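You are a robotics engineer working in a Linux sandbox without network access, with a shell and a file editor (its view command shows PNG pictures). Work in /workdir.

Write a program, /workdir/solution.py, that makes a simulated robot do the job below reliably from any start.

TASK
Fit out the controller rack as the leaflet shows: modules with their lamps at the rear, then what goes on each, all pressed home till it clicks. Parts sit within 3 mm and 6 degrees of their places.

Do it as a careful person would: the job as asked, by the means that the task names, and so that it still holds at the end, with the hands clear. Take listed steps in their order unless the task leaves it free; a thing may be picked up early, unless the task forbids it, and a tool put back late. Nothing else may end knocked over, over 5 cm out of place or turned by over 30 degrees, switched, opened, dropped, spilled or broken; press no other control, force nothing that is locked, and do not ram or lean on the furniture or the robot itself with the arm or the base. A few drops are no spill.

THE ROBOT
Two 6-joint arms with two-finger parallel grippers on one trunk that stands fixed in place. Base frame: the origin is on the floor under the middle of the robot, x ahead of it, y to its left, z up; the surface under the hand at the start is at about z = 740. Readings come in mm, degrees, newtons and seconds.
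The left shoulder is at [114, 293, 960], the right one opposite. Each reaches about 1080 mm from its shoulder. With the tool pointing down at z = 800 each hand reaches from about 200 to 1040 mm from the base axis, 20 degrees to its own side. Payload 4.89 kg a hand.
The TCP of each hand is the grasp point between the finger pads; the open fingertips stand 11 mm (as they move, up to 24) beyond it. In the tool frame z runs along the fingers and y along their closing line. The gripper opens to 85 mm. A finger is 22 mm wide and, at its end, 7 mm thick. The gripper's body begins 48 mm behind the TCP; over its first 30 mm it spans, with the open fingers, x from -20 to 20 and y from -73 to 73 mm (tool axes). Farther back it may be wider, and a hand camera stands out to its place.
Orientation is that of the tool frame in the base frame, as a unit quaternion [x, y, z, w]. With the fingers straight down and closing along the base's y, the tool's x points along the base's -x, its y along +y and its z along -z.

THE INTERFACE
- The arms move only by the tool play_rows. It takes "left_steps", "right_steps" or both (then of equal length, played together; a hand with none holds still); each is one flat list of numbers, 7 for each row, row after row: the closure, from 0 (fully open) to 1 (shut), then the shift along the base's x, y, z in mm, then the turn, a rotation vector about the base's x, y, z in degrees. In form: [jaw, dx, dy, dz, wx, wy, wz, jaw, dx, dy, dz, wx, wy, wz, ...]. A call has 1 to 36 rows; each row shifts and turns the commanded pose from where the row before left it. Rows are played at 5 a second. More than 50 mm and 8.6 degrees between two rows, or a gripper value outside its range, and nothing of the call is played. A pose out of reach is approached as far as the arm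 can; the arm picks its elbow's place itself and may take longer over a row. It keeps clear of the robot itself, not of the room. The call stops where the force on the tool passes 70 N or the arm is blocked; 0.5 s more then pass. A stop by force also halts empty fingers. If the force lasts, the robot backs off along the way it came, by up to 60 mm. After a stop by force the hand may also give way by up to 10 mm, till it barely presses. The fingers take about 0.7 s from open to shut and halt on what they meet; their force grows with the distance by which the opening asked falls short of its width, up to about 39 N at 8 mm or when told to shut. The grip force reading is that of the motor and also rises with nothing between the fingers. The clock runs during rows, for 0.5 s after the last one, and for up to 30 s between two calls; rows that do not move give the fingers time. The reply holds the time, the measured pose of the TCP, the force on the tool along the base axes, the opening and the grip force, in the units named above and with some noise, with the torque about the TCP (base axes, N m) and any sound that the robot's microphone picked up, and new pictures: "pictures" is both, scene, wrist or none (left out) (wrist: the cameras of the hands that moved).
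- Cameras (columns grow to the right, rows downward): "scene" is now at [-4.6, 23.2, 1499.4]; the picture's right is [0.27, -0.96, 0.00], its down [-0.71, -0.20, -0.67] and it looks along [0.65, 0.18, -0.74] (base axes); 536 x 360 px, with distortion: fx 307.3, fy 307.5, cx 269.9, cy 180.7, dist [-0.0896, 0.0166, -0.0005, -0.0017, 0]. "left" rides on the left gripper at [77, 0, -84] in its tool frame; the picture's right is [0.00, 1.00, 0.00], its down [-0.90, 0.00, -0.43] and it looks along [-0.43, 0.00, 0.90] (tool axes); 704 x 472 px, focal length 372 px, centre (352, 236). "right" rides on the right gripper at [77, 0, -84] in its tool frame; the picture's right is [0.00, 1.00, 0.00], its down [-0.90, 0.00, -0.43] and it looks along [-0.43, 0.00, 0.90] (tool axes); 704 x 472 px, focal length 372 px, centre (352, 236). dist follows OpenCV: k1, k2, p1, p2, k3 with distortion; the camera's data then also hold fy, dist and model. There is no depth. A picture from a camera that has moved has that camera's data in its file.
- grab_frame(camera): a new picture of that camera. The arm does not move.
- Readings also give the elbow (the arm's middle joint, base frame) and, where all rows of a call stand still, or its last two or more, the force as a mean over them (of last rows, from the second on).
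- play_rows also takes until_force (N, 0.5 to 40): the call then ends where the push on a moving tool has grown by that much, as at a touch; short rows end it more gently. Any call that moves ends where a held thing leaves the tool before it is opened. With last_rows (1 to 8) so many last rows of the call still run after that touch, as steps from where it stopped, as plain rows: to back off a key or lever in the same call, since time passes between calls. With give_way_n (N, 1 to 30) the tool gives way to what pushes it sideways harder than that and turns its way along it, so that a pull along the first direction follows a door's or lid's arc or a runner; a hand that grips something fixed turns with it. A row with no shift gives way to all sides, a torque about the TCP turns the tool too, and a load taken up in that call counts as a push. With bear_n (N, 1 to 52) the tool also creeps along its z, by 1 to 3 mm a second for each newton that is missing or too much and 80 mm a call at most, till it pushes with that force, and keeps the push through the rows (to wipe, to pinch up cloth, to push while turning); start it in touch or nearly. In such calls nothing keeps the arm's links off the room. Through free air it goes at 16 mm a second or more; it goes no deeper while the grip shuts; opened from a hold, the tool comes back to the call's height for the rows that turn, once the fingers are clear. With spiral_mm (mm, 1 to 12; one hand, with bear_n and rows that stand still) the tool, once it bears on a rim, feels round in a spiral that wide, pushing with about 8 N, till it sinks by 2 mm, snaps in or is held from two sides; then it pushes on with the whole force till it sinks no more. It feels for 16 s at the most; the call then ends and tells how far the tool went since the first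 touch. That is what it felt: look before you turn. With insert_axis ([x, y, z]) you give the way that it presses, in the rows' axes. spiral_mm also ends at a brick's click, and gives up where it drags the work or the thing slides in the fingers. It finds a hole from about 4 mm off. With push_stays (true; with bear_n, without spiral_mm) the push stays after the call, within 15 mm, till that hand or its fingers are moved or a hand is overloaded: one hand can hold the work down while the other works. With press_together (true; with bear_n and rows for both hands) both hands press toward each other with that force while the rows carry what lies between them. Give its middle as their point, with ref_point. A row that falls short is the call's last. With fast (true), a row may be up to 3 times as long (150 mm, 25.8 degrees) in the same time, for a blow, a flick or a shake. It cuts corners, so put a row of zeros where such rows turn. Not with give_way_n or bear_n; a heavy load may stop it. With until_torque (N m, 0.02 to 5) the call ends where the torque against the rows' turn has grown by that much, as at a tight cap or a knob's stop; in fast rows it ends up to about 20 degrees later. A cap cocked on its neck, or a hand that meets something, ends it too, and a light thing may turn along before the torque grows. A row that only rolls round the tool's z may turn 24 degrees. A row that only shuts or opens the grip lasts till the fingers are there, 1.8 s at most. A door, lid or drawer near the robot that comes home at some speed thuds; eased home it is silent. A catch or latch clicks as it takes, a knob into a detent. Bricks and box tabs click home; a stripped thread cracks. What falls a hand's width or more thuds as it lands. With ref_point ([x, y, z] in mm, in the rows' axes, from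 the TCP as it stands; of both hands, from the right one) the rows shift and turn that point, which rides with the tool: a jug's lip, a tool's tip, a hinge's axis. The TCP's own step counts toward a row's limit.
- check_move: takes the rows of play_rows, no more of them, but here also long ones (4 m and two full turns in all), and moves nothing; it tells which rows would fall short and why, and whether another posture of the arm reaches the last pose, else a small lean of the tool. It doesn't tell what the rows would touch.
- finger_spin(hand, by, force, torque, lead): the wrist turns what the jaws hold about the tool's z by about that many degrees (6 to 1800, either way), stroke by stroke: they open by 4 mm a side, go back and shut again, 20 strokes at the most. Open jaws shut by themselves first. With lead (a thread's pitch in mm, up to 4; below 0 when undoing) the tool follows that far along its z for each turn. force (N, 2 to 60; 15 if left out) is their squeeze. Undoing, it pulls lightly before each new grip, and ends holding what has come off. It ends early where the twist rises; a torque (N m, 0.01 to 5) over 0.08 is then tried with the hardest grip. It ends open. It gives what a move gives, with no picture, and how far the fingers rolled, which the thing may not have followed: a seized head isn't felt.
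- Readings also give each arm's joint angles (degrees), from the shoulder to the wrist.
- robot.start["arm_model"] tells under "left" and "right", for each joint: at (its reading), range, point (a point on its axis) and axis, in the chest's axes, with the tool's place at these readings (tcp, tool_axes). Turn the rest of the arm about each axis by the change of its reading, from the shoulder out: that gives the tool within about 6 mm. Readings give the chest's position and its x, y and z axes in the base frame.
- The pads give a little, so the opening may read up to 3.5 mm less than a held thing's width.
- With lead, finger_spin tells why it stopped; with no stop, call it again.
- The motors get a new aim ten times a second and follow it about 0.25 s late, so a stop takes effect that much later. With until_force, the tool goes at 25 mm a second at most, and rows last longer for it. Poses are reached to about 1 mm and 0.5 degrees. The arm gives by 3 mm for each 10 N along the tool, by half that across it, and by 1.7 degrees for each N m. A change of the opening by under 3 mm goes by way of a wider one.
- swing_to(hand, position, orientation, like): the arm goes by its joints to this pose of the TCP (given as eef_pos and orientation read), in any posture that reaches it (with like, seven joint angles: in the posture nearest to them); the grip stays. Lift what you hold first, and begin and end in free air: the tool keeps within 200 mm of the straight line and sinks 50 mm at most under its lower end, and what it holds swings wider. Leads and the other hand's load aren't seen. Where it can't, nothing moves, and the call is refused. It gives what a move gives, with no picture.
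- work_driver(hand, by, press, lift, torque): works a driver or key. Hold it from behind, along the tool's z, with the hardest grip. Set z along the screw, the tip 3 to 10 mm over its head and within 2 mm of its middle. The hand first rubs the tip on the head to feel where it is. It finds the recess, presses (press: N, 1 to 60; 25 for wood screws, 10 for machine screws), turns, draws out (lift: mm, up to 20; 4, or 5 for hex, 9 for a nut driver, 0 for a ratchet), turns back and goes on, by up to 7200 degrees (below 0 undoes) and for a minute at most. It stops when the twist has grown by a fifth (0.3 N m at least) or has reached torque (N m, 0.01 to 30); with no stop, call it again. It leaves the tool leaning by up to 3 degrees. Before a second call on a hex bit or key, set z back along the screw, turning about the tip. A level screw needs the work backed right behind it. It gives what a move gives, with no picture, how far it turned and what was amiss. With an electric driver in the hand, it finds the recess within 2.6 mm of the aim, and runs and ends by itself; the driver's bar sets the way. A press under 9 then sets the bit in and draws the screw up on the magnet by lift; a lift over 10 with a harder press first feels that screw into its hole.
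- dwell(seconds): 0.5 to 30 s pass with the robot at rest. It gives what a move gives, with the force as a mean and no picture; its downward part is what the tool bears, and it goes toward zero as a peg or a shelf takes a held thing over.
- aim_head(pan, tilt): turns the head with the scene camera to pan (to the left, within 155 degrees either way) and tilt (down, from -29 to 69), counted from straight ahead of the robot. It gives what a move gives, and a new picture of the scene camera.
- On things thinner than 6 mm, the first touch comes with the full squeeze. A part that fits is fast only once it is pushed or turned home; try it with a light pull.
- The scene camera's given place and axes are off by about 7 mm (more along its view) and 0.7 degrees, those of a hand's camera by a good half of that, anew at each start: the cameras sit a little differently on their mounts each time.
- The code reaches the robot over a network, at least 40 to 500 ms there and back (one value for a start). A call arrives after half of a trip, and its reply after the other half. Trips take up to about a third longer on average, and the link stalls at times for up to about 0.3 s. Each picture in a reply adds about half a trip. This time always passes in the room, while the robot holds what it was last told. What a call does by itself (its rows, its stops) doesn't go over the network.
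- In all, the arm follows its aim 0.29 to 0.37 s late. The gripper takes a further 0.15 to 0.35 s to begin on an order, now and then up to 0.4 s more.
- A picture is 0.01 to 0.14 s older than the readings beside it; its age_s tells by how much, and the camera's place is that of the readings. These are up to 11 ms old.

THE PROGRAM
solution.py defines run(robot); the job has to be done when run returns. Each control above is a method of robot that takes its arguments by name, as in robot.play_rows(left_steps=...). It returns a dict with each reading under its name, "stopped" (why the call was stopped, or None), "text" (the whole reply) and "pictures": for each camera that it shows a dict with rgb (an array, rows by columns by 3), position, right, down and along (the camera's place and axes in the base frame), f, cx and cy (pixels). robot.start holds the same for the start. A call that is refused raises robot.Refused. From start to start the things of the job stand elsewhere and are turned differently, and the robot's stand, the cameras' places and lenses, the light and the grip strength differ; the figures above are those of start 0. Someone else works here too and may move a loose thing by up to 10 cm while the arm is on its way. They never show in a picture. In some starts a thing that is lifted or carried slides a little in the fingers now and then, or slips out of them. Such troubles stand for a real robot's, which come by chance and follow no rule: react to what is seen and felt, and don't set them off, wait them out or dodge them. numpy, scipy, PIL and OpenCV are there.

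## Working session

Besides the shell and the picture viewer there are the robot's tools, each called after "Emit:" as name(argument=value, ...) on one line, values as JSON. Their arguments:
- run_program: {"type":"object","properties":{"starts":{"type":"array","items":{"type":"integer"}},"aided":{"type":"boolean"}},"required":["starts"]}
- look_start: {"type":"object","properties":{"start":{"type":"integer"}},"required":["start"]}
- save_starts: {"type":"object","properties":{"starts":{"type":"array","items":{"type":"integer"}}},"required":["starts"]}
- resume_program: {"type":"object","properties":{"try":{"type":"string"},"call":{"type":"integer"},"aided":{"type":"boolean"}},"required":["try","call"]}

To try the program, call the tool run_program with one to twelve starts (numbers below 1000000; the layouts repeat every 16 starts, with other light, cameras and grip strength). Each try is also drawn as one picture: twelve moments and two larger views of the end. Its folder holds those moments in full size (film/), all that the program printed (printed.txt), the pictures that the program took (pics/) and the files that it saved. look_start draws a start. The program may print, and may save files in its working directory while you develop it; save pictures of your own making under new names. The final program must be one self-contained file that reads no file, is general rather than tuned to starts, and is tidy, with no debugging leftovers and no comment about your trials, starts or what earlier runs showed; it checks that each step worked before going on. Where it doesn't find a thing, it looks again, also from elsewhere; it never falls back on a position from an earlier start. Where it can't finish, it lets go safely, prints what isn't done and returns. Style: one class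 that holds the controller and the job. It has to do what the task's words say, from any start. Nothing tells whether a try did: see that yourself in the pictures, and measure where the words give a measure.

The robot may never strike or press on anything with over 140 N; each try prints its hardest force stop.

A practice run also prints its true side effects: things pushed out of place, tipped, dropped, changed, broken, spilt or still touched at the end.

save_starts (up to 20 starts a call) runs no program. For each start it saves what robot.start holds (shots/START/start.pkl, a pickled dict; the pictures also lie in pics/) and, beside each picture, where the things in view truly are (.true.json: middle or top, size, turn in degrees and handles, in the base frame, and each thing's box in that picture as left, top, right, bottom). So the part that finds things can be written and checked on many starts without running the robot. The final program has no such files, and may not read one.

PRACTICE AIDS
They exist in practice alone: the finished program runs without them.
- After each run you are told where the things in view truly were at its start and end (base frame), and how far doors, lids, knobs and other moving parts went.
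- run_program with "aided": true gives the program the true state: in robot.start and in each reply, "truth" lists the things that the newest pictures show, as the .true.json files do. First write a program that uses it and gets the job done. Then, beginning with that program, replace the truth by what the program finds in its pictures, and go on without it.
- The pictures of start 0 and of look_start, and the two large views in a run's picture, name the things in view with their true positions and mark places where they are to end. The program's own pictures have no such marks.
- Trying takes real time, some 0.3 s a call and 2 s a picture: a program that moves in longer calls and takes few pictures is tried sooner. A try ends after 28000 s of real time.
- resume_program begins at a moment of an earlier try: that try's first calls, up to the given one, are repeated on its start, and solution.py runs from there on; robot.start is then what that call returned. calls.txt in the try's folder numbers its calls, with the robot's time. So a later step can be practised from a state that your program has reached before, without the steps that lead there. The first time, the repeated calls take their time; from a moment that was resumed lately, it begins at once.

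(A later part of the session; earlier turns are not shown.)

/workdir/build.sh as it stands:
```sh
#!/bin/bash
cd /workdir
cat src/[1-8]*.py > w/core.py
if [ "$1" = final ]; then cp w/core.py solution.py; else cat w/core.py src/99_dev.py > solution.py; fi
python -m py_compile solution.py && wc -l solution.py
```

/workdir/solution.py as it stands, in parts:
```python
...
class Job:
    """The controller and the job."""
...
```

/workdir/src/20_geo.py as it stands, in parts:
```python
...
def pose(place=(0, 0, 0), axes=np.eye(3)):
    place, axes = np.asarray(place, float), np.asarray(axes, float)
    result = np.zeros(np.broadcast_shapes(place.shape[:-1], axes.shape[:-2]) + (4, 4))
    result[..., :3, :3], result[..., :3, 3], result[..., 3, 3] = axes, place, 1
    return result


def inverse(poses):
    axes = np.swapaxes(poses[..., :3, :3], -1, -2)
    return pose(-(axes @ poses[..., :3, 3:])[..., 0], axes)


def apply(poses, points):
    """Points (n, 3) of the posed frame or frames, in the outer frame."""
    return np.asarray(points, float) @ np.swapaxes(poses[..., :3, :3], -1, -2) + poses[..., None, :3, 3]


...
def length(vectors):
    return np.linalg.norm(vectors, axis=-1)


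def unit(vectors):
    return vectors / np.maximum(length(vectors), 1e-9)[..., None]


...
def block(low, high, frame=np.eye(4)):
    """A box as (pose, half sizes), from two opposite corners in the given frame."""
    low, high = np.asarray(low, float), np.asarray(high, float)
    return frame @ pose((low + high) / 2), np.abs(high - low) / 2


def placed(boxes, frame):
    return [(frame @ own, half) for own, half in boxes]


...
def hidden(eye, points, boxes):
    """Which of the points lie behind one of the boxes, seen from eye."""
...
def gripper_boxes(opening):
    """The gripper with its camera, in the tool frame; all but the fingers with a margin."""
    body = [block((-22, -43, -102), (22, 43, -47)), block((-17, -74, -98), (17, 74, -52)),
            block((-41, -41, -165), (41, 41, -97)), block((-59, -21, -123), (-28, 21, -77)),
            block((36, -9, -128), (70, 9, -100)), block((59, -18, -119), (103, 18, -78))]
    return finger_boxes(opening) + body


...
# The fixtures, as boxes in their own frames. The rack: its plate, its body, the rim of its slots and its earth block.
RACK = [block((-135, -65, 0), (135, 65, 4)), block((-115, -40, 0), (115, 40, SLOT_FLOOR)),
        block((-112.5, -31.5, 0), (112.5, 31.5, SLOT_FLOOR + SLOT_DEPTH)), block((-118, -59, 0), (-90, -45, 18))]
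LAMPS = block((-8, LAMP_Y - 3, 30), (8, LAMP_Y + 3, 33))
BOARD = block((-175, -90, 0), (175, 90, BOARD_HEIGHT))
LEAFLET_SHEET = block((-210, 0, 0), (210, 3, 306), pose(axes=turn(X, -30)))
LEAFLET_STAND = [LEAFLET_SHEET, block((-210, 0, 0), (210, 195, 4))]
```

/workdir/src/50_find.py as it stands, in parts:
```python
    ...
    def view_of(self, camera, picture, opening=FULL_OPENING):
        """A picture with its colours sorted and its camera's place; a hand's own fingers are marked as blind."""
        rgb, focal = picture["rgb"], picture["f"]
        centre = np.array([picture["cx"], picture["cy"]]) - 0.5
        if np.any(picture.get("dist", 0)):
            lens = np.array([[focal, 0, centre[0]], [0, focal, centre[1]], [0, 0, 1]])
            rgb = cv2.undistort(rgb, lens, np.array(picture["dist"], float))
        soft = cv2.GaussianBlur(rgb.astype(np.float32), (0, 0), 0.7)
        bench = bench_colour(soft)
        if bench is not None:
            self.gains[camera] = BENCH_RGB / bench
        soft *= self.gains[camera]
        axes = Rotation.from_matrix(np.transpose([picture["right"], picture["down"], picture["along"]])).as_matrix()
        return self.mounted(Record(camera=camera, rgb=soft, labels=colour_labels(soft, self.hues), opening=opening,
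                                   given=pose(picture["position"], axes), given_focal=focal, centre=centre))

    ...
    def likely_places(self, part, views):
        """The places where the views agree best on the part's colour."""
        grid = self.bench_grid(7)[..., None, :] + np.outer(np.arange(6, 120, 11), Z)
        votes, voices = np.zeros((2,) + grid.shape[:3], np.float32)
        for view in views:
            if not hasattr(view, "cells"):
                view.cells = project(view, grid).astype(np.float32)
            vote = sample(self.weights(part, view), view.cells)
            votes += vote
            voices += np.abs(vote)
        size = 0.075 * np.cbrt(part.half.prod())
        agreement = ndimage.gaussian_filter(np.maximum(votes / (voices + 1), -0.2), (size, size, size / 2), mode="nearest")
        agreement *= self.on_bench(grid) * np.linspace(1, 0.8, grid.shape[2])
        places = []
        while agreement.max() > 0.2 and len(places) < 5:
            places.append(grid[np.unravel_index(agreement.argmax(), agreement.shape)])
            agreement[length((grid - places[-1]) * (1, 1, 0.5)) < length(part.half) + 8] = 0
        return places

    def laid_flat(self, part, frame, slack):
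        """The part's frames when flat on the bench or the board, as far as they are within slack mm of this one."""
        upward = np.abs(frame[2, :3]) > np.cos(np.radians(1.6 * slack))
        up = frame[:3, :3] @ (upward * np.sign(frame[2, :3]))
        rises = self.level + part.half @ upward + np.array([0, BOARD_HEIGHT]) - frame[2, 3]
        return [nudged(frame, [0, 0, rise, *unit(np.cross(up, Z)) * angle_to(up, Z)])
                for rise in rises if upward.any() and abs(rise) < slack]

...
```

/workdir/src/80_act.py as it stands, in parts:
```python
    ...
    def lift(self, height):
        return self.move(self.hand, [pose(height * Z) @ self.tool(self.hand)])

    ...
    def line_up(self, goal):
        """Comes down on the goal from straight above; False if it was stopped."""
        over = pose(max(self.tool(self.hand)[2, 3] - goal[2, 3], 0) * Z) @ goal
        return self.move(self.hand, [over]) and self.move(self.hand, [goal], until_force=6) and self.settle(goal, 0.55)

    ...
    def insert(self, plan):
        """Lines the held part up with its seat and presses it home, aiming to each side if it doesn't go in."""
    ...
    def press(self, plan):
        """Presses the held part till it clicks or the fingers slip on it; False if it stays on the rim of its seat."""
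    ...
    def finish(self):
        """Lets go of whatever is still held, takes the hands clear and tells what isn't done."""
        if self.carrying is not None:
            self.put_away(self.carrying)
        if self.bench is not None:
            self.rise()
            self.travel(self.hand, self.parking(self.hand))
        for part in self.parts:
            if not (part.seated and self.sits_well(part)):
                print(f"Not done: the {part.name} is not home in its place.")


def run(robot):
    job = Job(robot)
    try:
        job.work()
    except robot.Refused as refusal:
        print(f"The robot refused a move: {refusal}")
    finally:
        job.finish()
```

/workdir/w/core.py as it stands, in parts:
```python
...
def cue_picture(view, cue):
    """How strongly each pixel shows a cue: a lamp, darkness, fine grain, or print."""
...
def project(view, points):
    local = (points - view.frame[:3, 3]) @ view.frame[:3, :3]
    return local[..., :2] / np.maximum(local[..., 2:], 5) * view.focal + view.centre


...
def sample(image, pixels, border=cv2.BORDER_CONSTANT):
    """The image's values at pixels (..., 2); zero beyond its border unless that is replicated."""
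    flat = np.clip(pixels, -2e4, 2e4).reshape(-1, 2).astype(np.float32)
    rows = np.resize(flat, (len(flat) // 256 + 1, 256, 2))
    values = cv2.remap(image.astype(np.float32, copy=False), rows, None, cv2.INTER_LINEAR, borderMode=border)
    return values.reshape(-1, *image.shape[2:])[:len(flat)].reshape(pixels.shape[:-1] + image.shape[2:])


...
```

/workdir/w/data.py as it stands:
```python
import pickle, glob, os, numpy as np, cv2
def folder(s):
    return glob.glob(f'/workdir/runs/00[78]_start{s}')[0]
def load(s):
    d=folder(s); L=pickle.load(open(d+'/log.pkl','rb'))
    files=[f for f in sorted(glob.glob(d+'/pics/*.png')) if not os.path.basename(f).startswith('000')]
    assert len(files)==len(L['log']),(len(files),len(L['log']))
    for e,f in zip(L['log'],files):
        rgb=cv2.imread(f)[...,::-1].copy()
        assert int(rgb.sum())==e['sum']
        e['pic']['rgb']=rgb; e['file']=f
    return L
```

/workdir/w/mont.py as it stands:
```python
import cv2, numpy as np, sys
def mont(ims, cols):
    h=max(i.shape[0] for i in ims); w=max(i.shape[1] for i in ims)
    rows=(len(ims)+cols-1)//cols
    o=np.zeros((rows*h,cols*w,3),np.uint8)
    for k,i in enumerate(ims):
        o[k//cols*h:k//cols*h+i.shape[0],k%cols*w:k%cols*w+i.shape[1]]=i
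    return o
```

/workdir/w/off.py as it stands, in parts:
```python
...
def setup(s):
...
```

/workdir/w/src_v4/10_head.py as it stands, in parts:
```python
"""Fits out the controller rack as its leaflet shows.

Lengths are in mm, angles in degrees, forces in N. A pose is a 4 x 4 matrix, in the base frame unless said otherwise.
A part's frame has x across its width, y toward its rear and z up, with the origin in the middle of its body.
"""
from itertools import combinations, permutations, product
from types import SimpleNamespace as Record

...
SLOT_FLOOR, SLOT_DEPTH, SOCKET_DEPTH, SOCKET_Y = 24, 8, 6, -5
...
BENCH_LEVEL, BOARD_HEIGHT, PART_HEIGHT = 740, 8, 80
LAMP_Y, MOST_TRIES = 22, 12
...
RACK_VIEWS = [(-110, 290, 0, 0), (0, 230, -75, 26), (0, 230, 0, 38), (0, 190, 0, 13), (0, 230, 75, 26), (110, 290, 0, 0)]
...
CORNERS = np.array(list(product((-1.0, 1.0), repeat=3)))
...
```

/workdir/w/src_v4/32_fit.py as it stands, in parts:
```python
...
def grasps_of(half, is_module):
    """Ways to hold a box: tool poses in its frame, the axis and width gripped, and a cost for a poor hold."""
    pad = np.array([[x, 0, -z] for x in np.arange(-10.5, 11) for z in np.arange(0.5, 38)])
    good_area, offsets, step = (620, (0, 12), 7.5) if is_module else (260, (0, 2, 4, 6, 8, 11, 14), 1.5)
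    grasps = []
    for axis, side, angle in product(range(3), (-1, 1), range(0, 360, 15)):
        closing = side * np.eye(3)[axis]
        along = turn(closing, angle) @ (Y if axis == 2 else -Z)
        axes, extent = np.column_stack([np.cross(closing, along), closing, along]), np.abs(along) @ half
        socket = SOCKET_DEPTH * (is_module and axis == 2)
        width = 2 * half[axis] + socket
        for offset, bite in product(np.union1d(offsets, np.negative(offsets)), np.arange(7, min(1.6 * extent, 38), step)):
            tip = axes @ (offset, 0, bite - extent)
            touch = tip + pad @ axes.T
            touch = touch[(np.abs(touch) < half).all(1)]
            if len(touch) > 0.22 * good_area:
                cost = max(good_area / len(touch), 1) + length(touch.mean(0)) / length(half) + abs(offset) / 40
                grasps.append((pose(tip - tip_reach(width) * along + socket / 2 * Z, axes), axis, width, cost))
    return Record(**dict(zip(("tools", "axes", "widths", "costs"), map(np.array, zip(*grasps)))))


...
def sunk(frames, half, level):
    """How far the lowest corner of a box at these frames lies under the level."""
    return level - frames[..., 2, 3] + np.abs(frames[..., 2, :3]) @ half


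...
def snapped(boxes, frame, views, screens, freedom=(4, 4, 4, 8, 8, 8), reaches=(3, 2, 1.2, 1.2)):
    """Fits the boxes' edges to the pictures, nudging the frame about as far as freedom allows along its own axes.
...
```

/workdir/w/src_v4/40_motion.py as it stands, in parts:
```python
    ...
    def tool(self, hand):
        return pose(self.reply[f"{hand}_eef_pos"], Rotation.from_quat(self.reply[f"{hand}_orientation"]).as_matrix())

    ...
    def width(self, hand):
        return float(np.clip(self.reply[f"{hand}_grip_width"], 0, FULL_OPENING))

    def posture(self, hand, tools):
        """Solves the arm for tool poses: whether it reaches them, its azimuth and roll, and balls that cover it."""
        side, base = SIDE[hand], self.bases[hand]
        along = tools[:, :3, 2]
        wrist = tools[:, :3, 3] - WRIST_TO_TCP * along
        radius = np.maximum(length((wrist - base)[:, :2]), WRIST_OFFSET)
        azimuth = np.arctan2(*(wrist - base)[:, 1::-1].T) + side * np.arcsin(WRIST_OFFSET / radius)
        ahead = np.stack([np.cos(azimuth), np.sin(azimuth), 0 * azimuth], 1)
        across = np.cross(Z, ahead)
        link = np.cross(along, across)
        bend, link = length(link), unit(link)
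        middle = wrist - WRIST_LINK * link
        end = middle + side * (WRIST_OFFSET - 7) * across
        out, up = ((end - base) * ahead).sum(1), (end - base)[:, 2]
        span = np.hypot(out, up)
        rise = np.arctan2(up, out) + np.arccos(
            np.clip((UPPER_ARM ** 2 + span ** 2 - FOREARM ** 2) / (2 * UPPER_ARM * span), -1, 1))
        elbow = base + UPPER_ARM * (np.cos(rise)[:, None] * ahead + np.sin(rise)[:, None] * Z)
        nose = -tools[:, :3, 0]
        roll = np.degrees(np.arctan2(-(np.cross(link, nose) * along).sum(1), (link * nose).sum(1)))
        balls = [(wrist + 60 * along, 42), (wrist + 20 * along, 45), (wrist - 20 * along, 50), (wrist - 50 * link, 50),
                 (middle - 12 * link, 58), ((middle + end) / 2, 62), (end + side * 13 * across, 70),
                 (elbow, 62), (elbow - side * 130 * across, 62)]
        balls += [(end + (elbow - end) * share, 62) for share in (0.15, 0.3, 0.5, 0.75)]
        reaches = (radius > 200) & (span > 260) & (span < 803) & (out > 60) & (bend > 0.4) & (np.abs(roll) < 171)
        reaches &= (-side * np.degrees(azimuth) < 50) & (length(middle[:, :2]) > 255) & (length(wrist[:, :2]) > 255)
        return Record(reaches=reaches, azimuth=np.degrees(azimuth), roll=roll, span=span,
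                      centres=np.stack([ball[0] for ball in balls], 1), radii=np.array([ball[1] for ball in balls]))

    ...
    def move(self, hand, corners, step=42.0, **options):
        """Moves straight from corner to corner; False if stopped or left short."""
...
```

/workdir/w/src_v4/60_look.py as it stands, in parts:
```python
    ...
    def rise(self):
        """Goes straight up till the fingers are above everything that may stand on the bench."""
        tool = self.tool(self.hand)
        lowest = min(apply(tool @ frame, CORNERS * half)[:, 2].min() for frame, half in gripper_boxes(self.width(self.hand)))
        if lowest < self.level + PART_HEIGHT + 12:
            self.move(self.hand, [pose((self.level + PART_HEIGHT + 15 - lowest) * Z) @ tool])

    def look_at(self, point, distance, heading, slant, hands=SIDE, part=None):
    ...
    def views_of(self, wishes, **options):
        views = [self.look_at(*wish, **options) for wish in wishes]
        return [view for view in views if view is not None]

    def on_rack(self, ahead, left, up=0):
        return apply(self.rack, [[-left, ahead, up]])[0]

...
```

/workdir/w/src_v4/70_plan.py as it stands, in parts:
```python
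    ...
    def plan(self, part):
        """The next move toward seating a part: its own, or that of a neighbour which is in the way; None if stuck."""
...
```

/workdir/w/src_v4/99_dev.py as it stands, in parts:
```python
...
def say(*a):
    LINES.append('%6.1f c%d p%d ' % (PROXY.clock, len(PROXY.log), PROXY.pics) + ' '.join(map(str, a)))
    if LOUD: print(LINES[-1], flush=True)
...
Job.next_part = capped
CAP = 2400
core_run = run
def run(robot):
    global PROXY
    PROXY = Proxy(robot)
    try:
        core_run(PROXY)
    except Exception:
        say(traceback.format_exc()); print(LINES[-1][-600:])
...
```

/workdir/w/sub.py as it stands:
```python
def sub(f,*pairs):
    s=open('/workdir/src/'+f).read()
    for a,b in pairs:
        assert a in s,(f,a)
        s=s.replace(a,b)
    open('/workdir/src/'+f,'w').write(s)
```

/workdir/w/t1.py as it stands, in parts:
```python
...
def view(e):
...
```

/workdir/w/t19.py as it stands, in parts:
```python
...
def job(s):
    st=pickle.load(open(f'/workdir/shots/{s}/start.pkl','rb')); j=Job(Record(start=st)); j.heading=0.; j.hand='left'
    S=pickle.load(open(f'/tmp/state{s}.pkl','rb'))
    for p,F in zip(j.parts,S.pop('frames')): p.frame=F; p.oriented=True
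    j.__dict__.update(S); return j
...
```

View /workdir/w/plate.png

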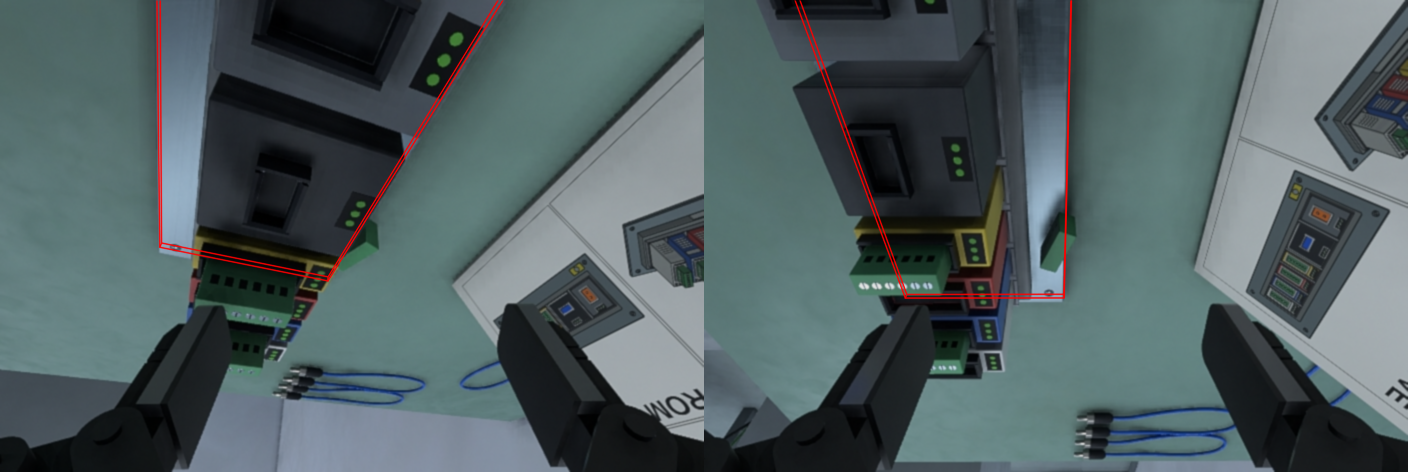

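```bash
cd /workdir && sed -i 's/RACK = \[block((-135, -65, 0), (135, 65, 4))/RACK = [block((-135, -65, 0), (135, 65, 8))/' src/20_geo.py && ./build.sh && awk 'length>120 {print FILENAME":"FNR": "$0}' src/[1-8]*.py; python - <<'E'
import ast,re,collections
s=open('/workdir/w/core.py').read(); t=ast.parse(s)
names=[]
for n in ast.walk(t):
    if isinstance(n,(ast.FunctionDef,ast.ClassDef)): names.append(n.name)
for n in t.body:
    if isinstance(n,ast.Assign):
        for x in n.targets: names+= [y.id for y in ast.walk(x) if isinstance(y,ast.Name)]
    if isinstance(n,(ast.Import,ast.ImportFrom)): names+=[a.asname or a.name for a in n.names]
print('once:',[n for n in names if len(re.findall(r'\b'+n+r'\b',s))<2])
attrs=collections.Counter((n.attr,type(n.ctx).__name__) for n in ast.walk(t) if isinstance(n,ast.Attribute))
kw={k.arg for n in ast.walk(t) if isinstance(n,ast.Call) and getattr(n.func,'id','')=='Record' for k in n.keywords if k.arg}
print('stored never read:',[a for a in kw|{a for a,c in attrs if c=='Store'} if not attrs[(a,'Load')]])
for f in ast.walk(t):
    if isinstance(f,ast.FunctionDef):
        st={n.id for n in ast.walk(f) if isinstance(n,ast.Name) and isinstance(n.ctx,ast.Store)}|{a.arg for a in f.args.args}
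        ld={n.id for n in ast.walk(f) if isinstance(n,ast.Name) and isinstance(n.ctx,ast.Load)}
        if st-ld-{'_','self'}: print(f.name,st-ld)
E
python -m pyflakes w/core.py 2>&1 | head
```

```text
1748 solution.py
src/10_head.py:57: RACK_VIEWS = [(-110, 290, 0, 0), (0, 230, -75, 26), (0, 230, 0, 38), (0, 190, 0, 13), (0, 230, 75, 26), (110, 290, 0, 0)]
src/32_fit.py:14:         label = np.array([[[x, -half[1], z + up] for x in (-5, -2, 2, 5) for up in (-2, 0, 2)] for z in (19.5, -20, -23)])
src/32_fit.py:17:         ribs = np.array([[[x, half[1], z * side] for x in (-5, -2, 2, 5) for z in (2, 3.5, 5, 6.5)] for side in (1, -1, -1)])
src/32_fit.py:55:         for offset, bite in product(np.union1d(offsets, np.negative(offsets)), np.arange(7, min(1.6 * extent, 38), step)):
src/32_fit.py:121:         clear = (sample(~view.blind, pixels) > 0.99) & ~hidden(eye, points.reshape(-1, 3), screens).reshape(pixels.shape[:-1])
src/32_fit.py:163:     offset = steps[best] + (steps[1] - steps[0]) * np.clip((after - before) / (4 * peak - 2 * (before + after) + 1e-6), -1, 1)
src/50_find.py:113:         known = placed(LEAFLET_STAND, self.leaflet) + placed({"grey": RACK, "yellow": RACK[-1:]}.get(part.hue, []), self.rack)
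src/50_find.py:129:         """How well the outline at this frame is filled with the part's colour (-1 to 1), and the share of it that tells."""
src/50_find.py:159:         agreement = ndimage.gaussian_filter(np.maximum(votes / (voices + 1), -0.2), (size, size, size / 2), mode="nearest")
src/50_find.py:196:             fits = [snapped(part.boxes[:1], start, views, screens) for start in [frame, *self.laid_flat(part, frame, 7)]]
src/60_look.py:24:         lowest = min(apply(tool @ frame, CORNERS * half)[:, 2].min() for frame, half in gripper_boxes(self.width(self.hand)))
src/60_look.py:29:         """A view of a point, as near as may be to the heading and the slant from straight down; None if there is none."""
src/60_look.py:80:             views += self.views_of([(self.on_rack(10, left, SLOT_FLOOR), distance, self.heading + heading + turned, slant)
src/70_plan.py:51:         return Record(cost=totals.min(), hand=hand, part=part, target=targets[target], grasp=part.grasps.tools[chosen[grasp]],
src/80_act.py:103:             if self.line_up(plan.target @ pose(aim + (plan.part.depth + 2) * Z) @ inverse(plan.seen)) and self.press(plan):
once: ['run', '__init__']
stored never read: ['span', 'axis']
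python3.13: No module named pyflakes
```

```bash
cd /workdir && python - <<'E'
import sys; sys.path.insert(0,'w')
from sub import sub
sub('10_head.py',
('''"""Fits out the controller rack as its leaflet shows.

Lengths''','''"""Fits out the controller rack as its leaflet shows.

The hand cameras are calibrated on the rack's contact pads, and each part is found by its colour and its edges. A part
is regripped on the bench where need be, carried to its seat and pressed till it clicks. After each part the whole rack
is measured; what has been moved or has slipped is looked for again.

Lengths'''),
('''RACK_VIEWS = [(-110, 290, 0, 0), (0, 230, -75, 26), (0, 230, 0, 38), (0, 190, 0, 13), (0, 230, 75, 26), (110, 290, 0, 0)]''',
'''RACK_VIEWS = [(-110, 290, 0, 0), (0, 230, -75, 26), (0, 230, 0, 38), (0, 190, 0, 13), (0, 230, 75, 26),
              (110, 290, 0, 0)]'''))
sub('20_geo.py',
('''LAMPS = block((-8, LAMP_Y - 3, 30), (8, LAMP_Y + 3, 33))
''',''),
('''LEAFLET_STAND = [LEAFLET_SHEET, block((-210, 0, 0), (210, 195, 4))]
''','''LEAFLET_STAND = [LEAFLET_SHEET, block((-210, 0, 0), (210, 195, 4))]

# The row of lamps, in a module's frame.
LAMPS = block((-8, LAMP_Y - 3, 30), (8, LAMP_Y + 3, 33))
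'''))
sub('32_fit.py',
('''        label = np.array([[[x, -half[1], z + up] for x in (-5, -2, 2, 5) for up in (-2, 0, 2)] for z in (19.5, -20, -23)])
''','''        label = np.array([[[x, -half[1], z + up] for x in (-5, -2, 2, 5) for up in (-2, 0, 2)]
                          for z in (19.5, -20, -23)])
'''),
('''        ribs = np.array([[[x, half[1], z * side] for x in (-5, -2, 2, 5) for z in (2, 3.5, 5, 6.5)] for side in (1, -1, -1)])
''','''        ribs = np.array([[[x, half[1], z * side] for x in (-5, -2, 2, 5) for z in (2, 3.5, 5, 6.5)]
                         for side in (1, -1, -1)])
'''),
('''tool poses in its frame, the axis and width gripped, and''','''tool poses in its frame, the width gripped, and'''),
('''        width = 2 * half[axis] + socket
        for offset, bite in product(np.union1d(offsets, np.negative(offsets)), np.arange(7, min(1.6 * extent, 38), step)):
''','''        width, bites = 2 * half[axis] + socket, np.arange(7, min(1.6 * extent, 38), step)
        for offset, bite in product(np.union1d(offsets, np.negative(offsets)), bites):
'''),
('''axes), axis, width, cost))
    return Record(**dict(zip(("tools", "axes", "widths", "costs"), map(np.array, zip(*grasps)))))''',
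'''axes), width, cost))
    tools, widths, costs = map(np.array, zip(*grasps))
    return Record(tools=tools, widths=widths, costs=costs)'''),
('''        clear = (sample(~view.blind, pixels) > 0.99) & ~hidden(eye, points.reshape(-1, 3), screens).reshape(pixels.shape[:-1])
        values, clear = sample(cue_picture(view, cue), pixels), clear.all(1)
''','''        behind = hidden(eye, points.reshape(-1, 3), screens).reshape(pixels.shape[:-1])
        values, clear = sample(cue_picture(view, cue), pixels), ((sample(~view.blind, pixels) > 0.99) & ~behind).all(1)
'''),
('''    offset = steps[best] + (steps[1] - steps[0]) * np.clip((after - before) / (4 * peak - 2 * (before + after) + 1e-6), -1, 1)
''','''    between = np.clip((after - before) / (4 * peak - 2 * (before + after) + 1e-6), -1, 1)
    offset = steps[best] + (steps[1] - steps[0]) * between
'''))
sub('40_motion.py',('roll=roll, span=span,','roll=roll,'))
sub('50_find.py',
('''        known = placed(LEAFLET_STAND, self.leaflet) + placed({"grey": RACK, "yellow": RACK[-1:]}.get(part.hue, []), self.rack)
''','''        known = placed({"grey": RACK, "yellow": RACK[-1:]}.get(part.hue, []), self.rack)
        known += placed(LEAFLET_STAND, self.leaflet)
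'''),
('''"""How well the outline at this frame is filled with the part's colour (-1 to 1), and the share of it that tells."""''',
 '''"""How well the outline at this frame is filled with the part's colour (-1 to 1), and the share that tells."""'''),
('''        size = 0.075 * np.cbrt(part.half.prod())
        agreement = ndimage.gaussian_filter(np.maximum(votes / (voices + 1), -0.2), (size, size, size / 2), mode="nearest")
''','''        blur = 0.075 * np.cbrt(part.half.prod()) * np.array([1, 1, 0.5])
        agreement = ndimage.gaussian_filter(np.maximum(votes / (voices + 1), -0.2), blur, mode="nearest")
'''),
('''            fits = [snapped(part.boxes[:1], start, views, screens) for start in [frame, *self.laid_flat(part, frame, 7)]]
''','''            fits = [snapped(part.boxes[:1], at, views, screens) for at in [frame, *self.laid_flat(part, frame, 7)]]
'''))
sub('60_look.py',
('''        tool = self.tool(self.hand)
        lowest = min(apply(tool @ frame, CORNERS * half)[:, 2].min() for frame, half in gripper_boxes(self.width(self.hand)))
        if lowest < self.level + PART_HEIGHT + 12:
            self.move(self.hand, [pose((self.level + PART_HEIGHT + 15 - lowest) * Z) @ tool])
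''','''        boxes = placed(gripper_boxes(self.width(self.hand)), self.tool(self.hand))
        short = max(sunk(frame, half, self.level + PART_HEIGHT + 15) for frame, half in boxes)
        if short > 3:
            self.lift(short)
'''),
('''"""A view of a point, as near as may be to the heading and the slant from straight down; None if there is none."""''',
 '''"""A view of a point, as near as may be to the heading and the slant from straight down, or None."""'''),
('''            views += self.views_of([(self.on_rack(10, left, SLOT_FLOOR), distance, self.heading + heading + turned, slant)
                                    for left, distance, heading, slant in RACK_VIEWS], hands=[hand])
''','''            wishes = [(self.on_rack(10, left, SLOT_FLOOR), distance, self.heading + heading + turned, slant)
                      for left, distance, heading, slant in RACK_VIEWS]
            views += self.views_of(wishes, hands=[hand])
'''))
sub('70_plan.py',
('''        return Record(cost=totals.min(), hand=hand, part=part, target=targets[target], grasp=part.grasps.tools[chosen[grasp]],
                      axis=part.grasps.axes[chosen[grasp]], width=part.grasps.widths[chosen[grasp]],
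                      opening=openings[grasp], release=releases[target, grasp], home=home)
''','''        return Record(cost=totals.min(), hand=hand, part=part, target=targets[target], home=home,
                      grasp=part.grasps.tools[chosen[grasp]], width=part.grasps.widths[chosen[grasp]],
                      opening=openings[grasp], release=releases[target, grasp])
'''))
sub('80_act.py',
('''            if self.line_up(plan.target @ pose(aim + (plan.part.depth + 2) * Z) @ inverse(plan.seen)) and self.press(plan):
''','''            over_rim = plan.target @ pose(aim + (plan.part.depth + 2) * Z)
            if self.line_up(over_rim @ inverse(plan.seen)) and self.press(plan):
'''))
E
./build.sh && awk 'length>120 {print FILENAME":"FNR": "$0}' src/[1-8]*.py; grep -n "\.axes\|\.axis\b\|\.span" src/*.py
cat > w/t23.py <<'E'
from off import *
tiles=[]
for s in range(16):
    L,j,V,st=setup(s); S=pickle.load(open(f'/tmp/state{s}.pkl','rb')); F=S['leaflet']@LEAFLET_SHEET[0]
    u,w=np.meshgrid(np.arange(-210,0,.6),np.arange(120,-60,-.6)); P=apply(F,np.stack([u,0*u-1.5,w],-1).reshape(-1,3)).reshape(*u.shape,3)
    best=max(V,key=lambda v:sample(~v.blind,project(v,P[::10,::10])).mean()**4/length(v.frame[:3,3]-P.mean((0,1)))**2*abs(unit(v.frame[:3,3]-P.mean((0,1)))@F[:3,1]))
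    t=np.clip(sample(best.rgb,project(best,P))*1.2,0,255).astype(np.uint8); cv2.putText(t,str(s),(5,20),0,.7,(255,0,0),2); tiles.append(t)
cv2.imwrite('leaf16.png',np.vstack([np.hstack(tiles[i:i+4]) for i in range(0,16,4)])[...,::-1])
E
cd w && OMP_NUM_THREADS=1 python t23.py
```

```text
1762 solution.py
Still running in the background as job /tmp/bash_jobs.1000/39d93dfe8e34 (pid 22053).
```

View /workdir/w/leaf16.png

```text
The path /workdir/w/leaf16.png does not exist. Please provide a valid path.
```

```bash
cat /tmp/bash_jobs.1000/39d93dfe8e34/std*
```

```text
1762 solution.py
```

View /workdir/w/leaf16.png

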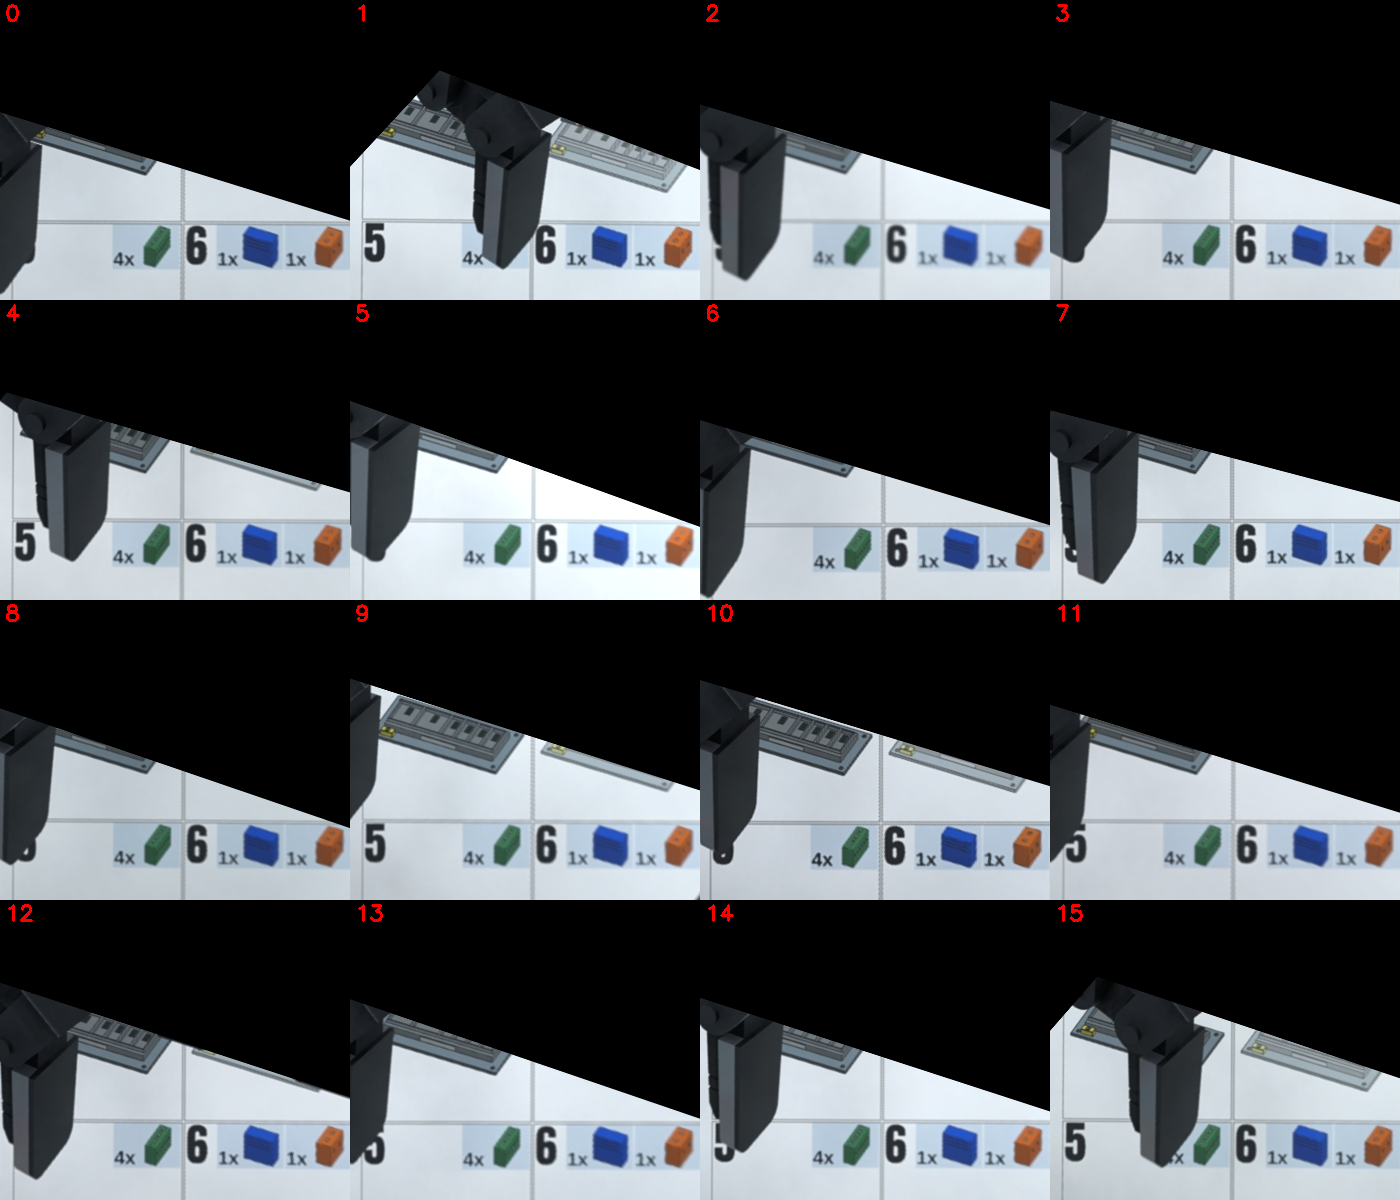

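```bash
cd /workdir/w && cat > t23.py <<'E'
from off import *
tiles=[]
for s in range(16):
    L=load(s); S=pickle.load(open(f'/tmp/state{s}.pkl','rb')); F=S['leaflet']@LEAFLET_SHEET[0]
    u,w=np.meshgrid(np.arange(-5,210,.62),np.arange(-40,-153,-.62)); P=apply(F,np.stack([u,0*u-1.5,w],-1).reshape(-1,3)).reshape(*u.shape,3)
    V=[]
    for e in L['log']:
        p=e['pic']; V.append(Record(rgb=p['rgb'],frame=pose(p['position'],np.transpose([p['right'],p['down'],p['along']])),focal=p['f'],centre=np.array([p['cx'],p['cy']])-.5))
    ok=np.ones((472,704),np.float32); ok[285:,:225]=0; ok[285:,475:]=0
    best=max(V,key=lambda v:sample(ok,project(v,P[::10,::10])).mean()**6/length(v.frame[:3,3]-P.mean((0,1)))**2*abs(unit(v.frame[:3,3]-P.mean((0,1)))@F[:3,1]))
    t=np.clip(sample(best.rgb,project(best,P))*1.2,0,255).astype(np.uint8); cv2.putText(t,str(s),(5,20),0,.7,(255,0,0),2); tiles.append(t)
cv2.imwrite('leaf16.png',np.vstack([np.hstack(tiles[i:i+4]) for i in range(0,16,4)])[...,::-1])
E
OMP_NUM_THREADS=1 timeout 500 python t23.py
```

```text
(no output)
```

View /workdir/w/leaf16.png

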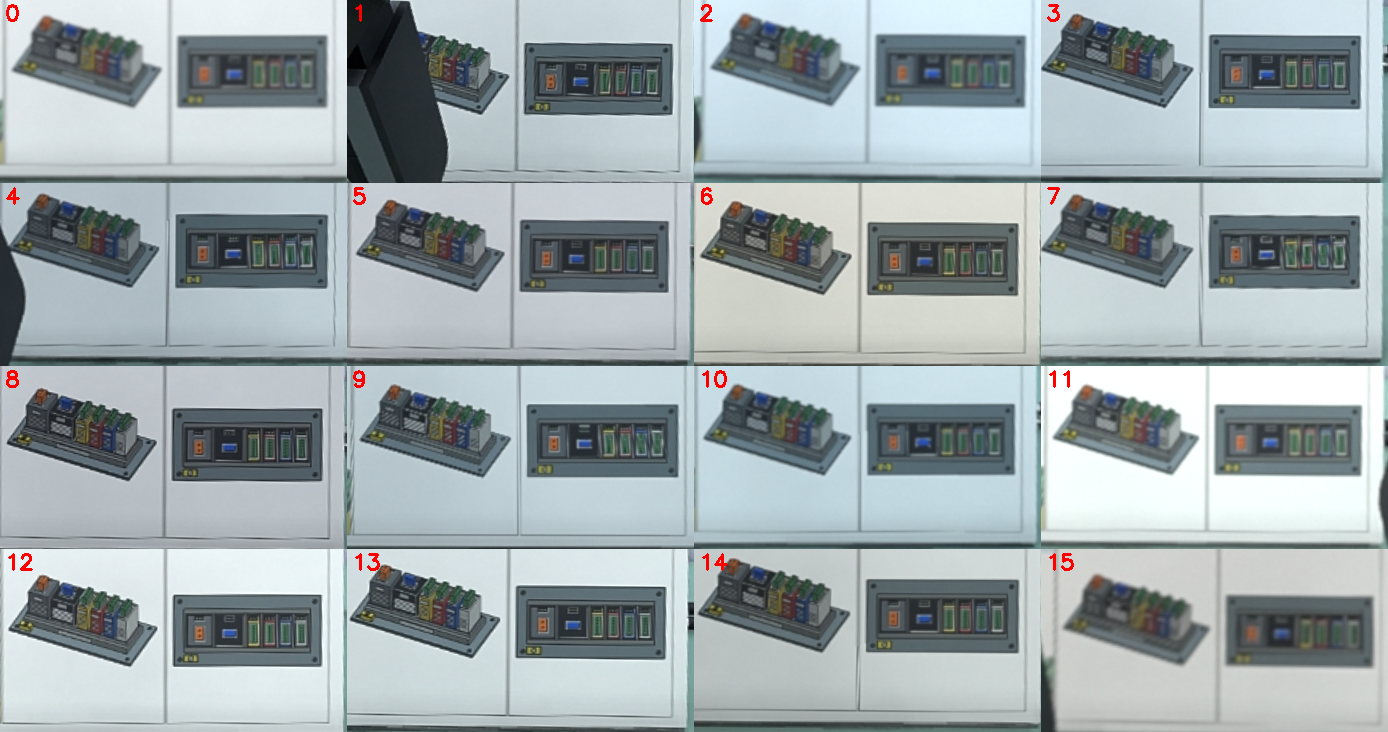

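```bash
cd /workdir && python - <<'E'
import sys; sys.path.insert(0,'w')
from sub import sub
sub('80_act.py',
('''                print(f"Not done: the {part.name} is not home in its place.")
''','''                seat = "its slot" if part.is_module else f"the {part.module.name}"
                print(f"Not done: the {part.name} is not home in {seat}.")
'''),
('''    except robot.Refused as refusal:
        print(f"The robot refused a move: {refusal}")
    finally:
        job.finish()
''','''    except Exception as error:
        print(f"Stopped early: {error!r}")
    job.finish()
'''))
s=open('src/99_dev.py').read()
s=s.replace("CAP = 2400\n","""CAP = 2400
def loud_work(j, inner=Job.work):
    try:
        inner(j)
    except Exception:
        say(traceback.format_exc()); raise
Job.work = loud_work
""")
open('src/99_dev.py','w').write(s)
E
./build.sh && grep -n "^DROPS" solution.py && cd w && OMP_NUM_THREADS=1 timeout 300 python t9.py 4 7 | cut -c1-120
```

```text
1768 solution.py
1753:DROPS = 0
4 t 22 n 12
7 t 64 n 16 
    input mo l bench c4.1 w56 o72 r66 ask90 tilt 0/0 tip [-3.  0.  0.] 
    input mo r bench c9.0 w56 o72 r66 ask60 tilt 30/60 tip [-4.  0. -2.] 
    input mo r HOME c3.6 w56 o72 r66 ask0 tilt 0/0 tip [0. 0. 2.] 
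    memory c l bench c7.6 w22 o31 r32 ask90 tilt 0/0 tip [ 0.  2. 11.] 
    memory c l bench c12.2 w22 o38 r32 ask45 tilt 45/45 tip [ 0. -4. -2.]
```

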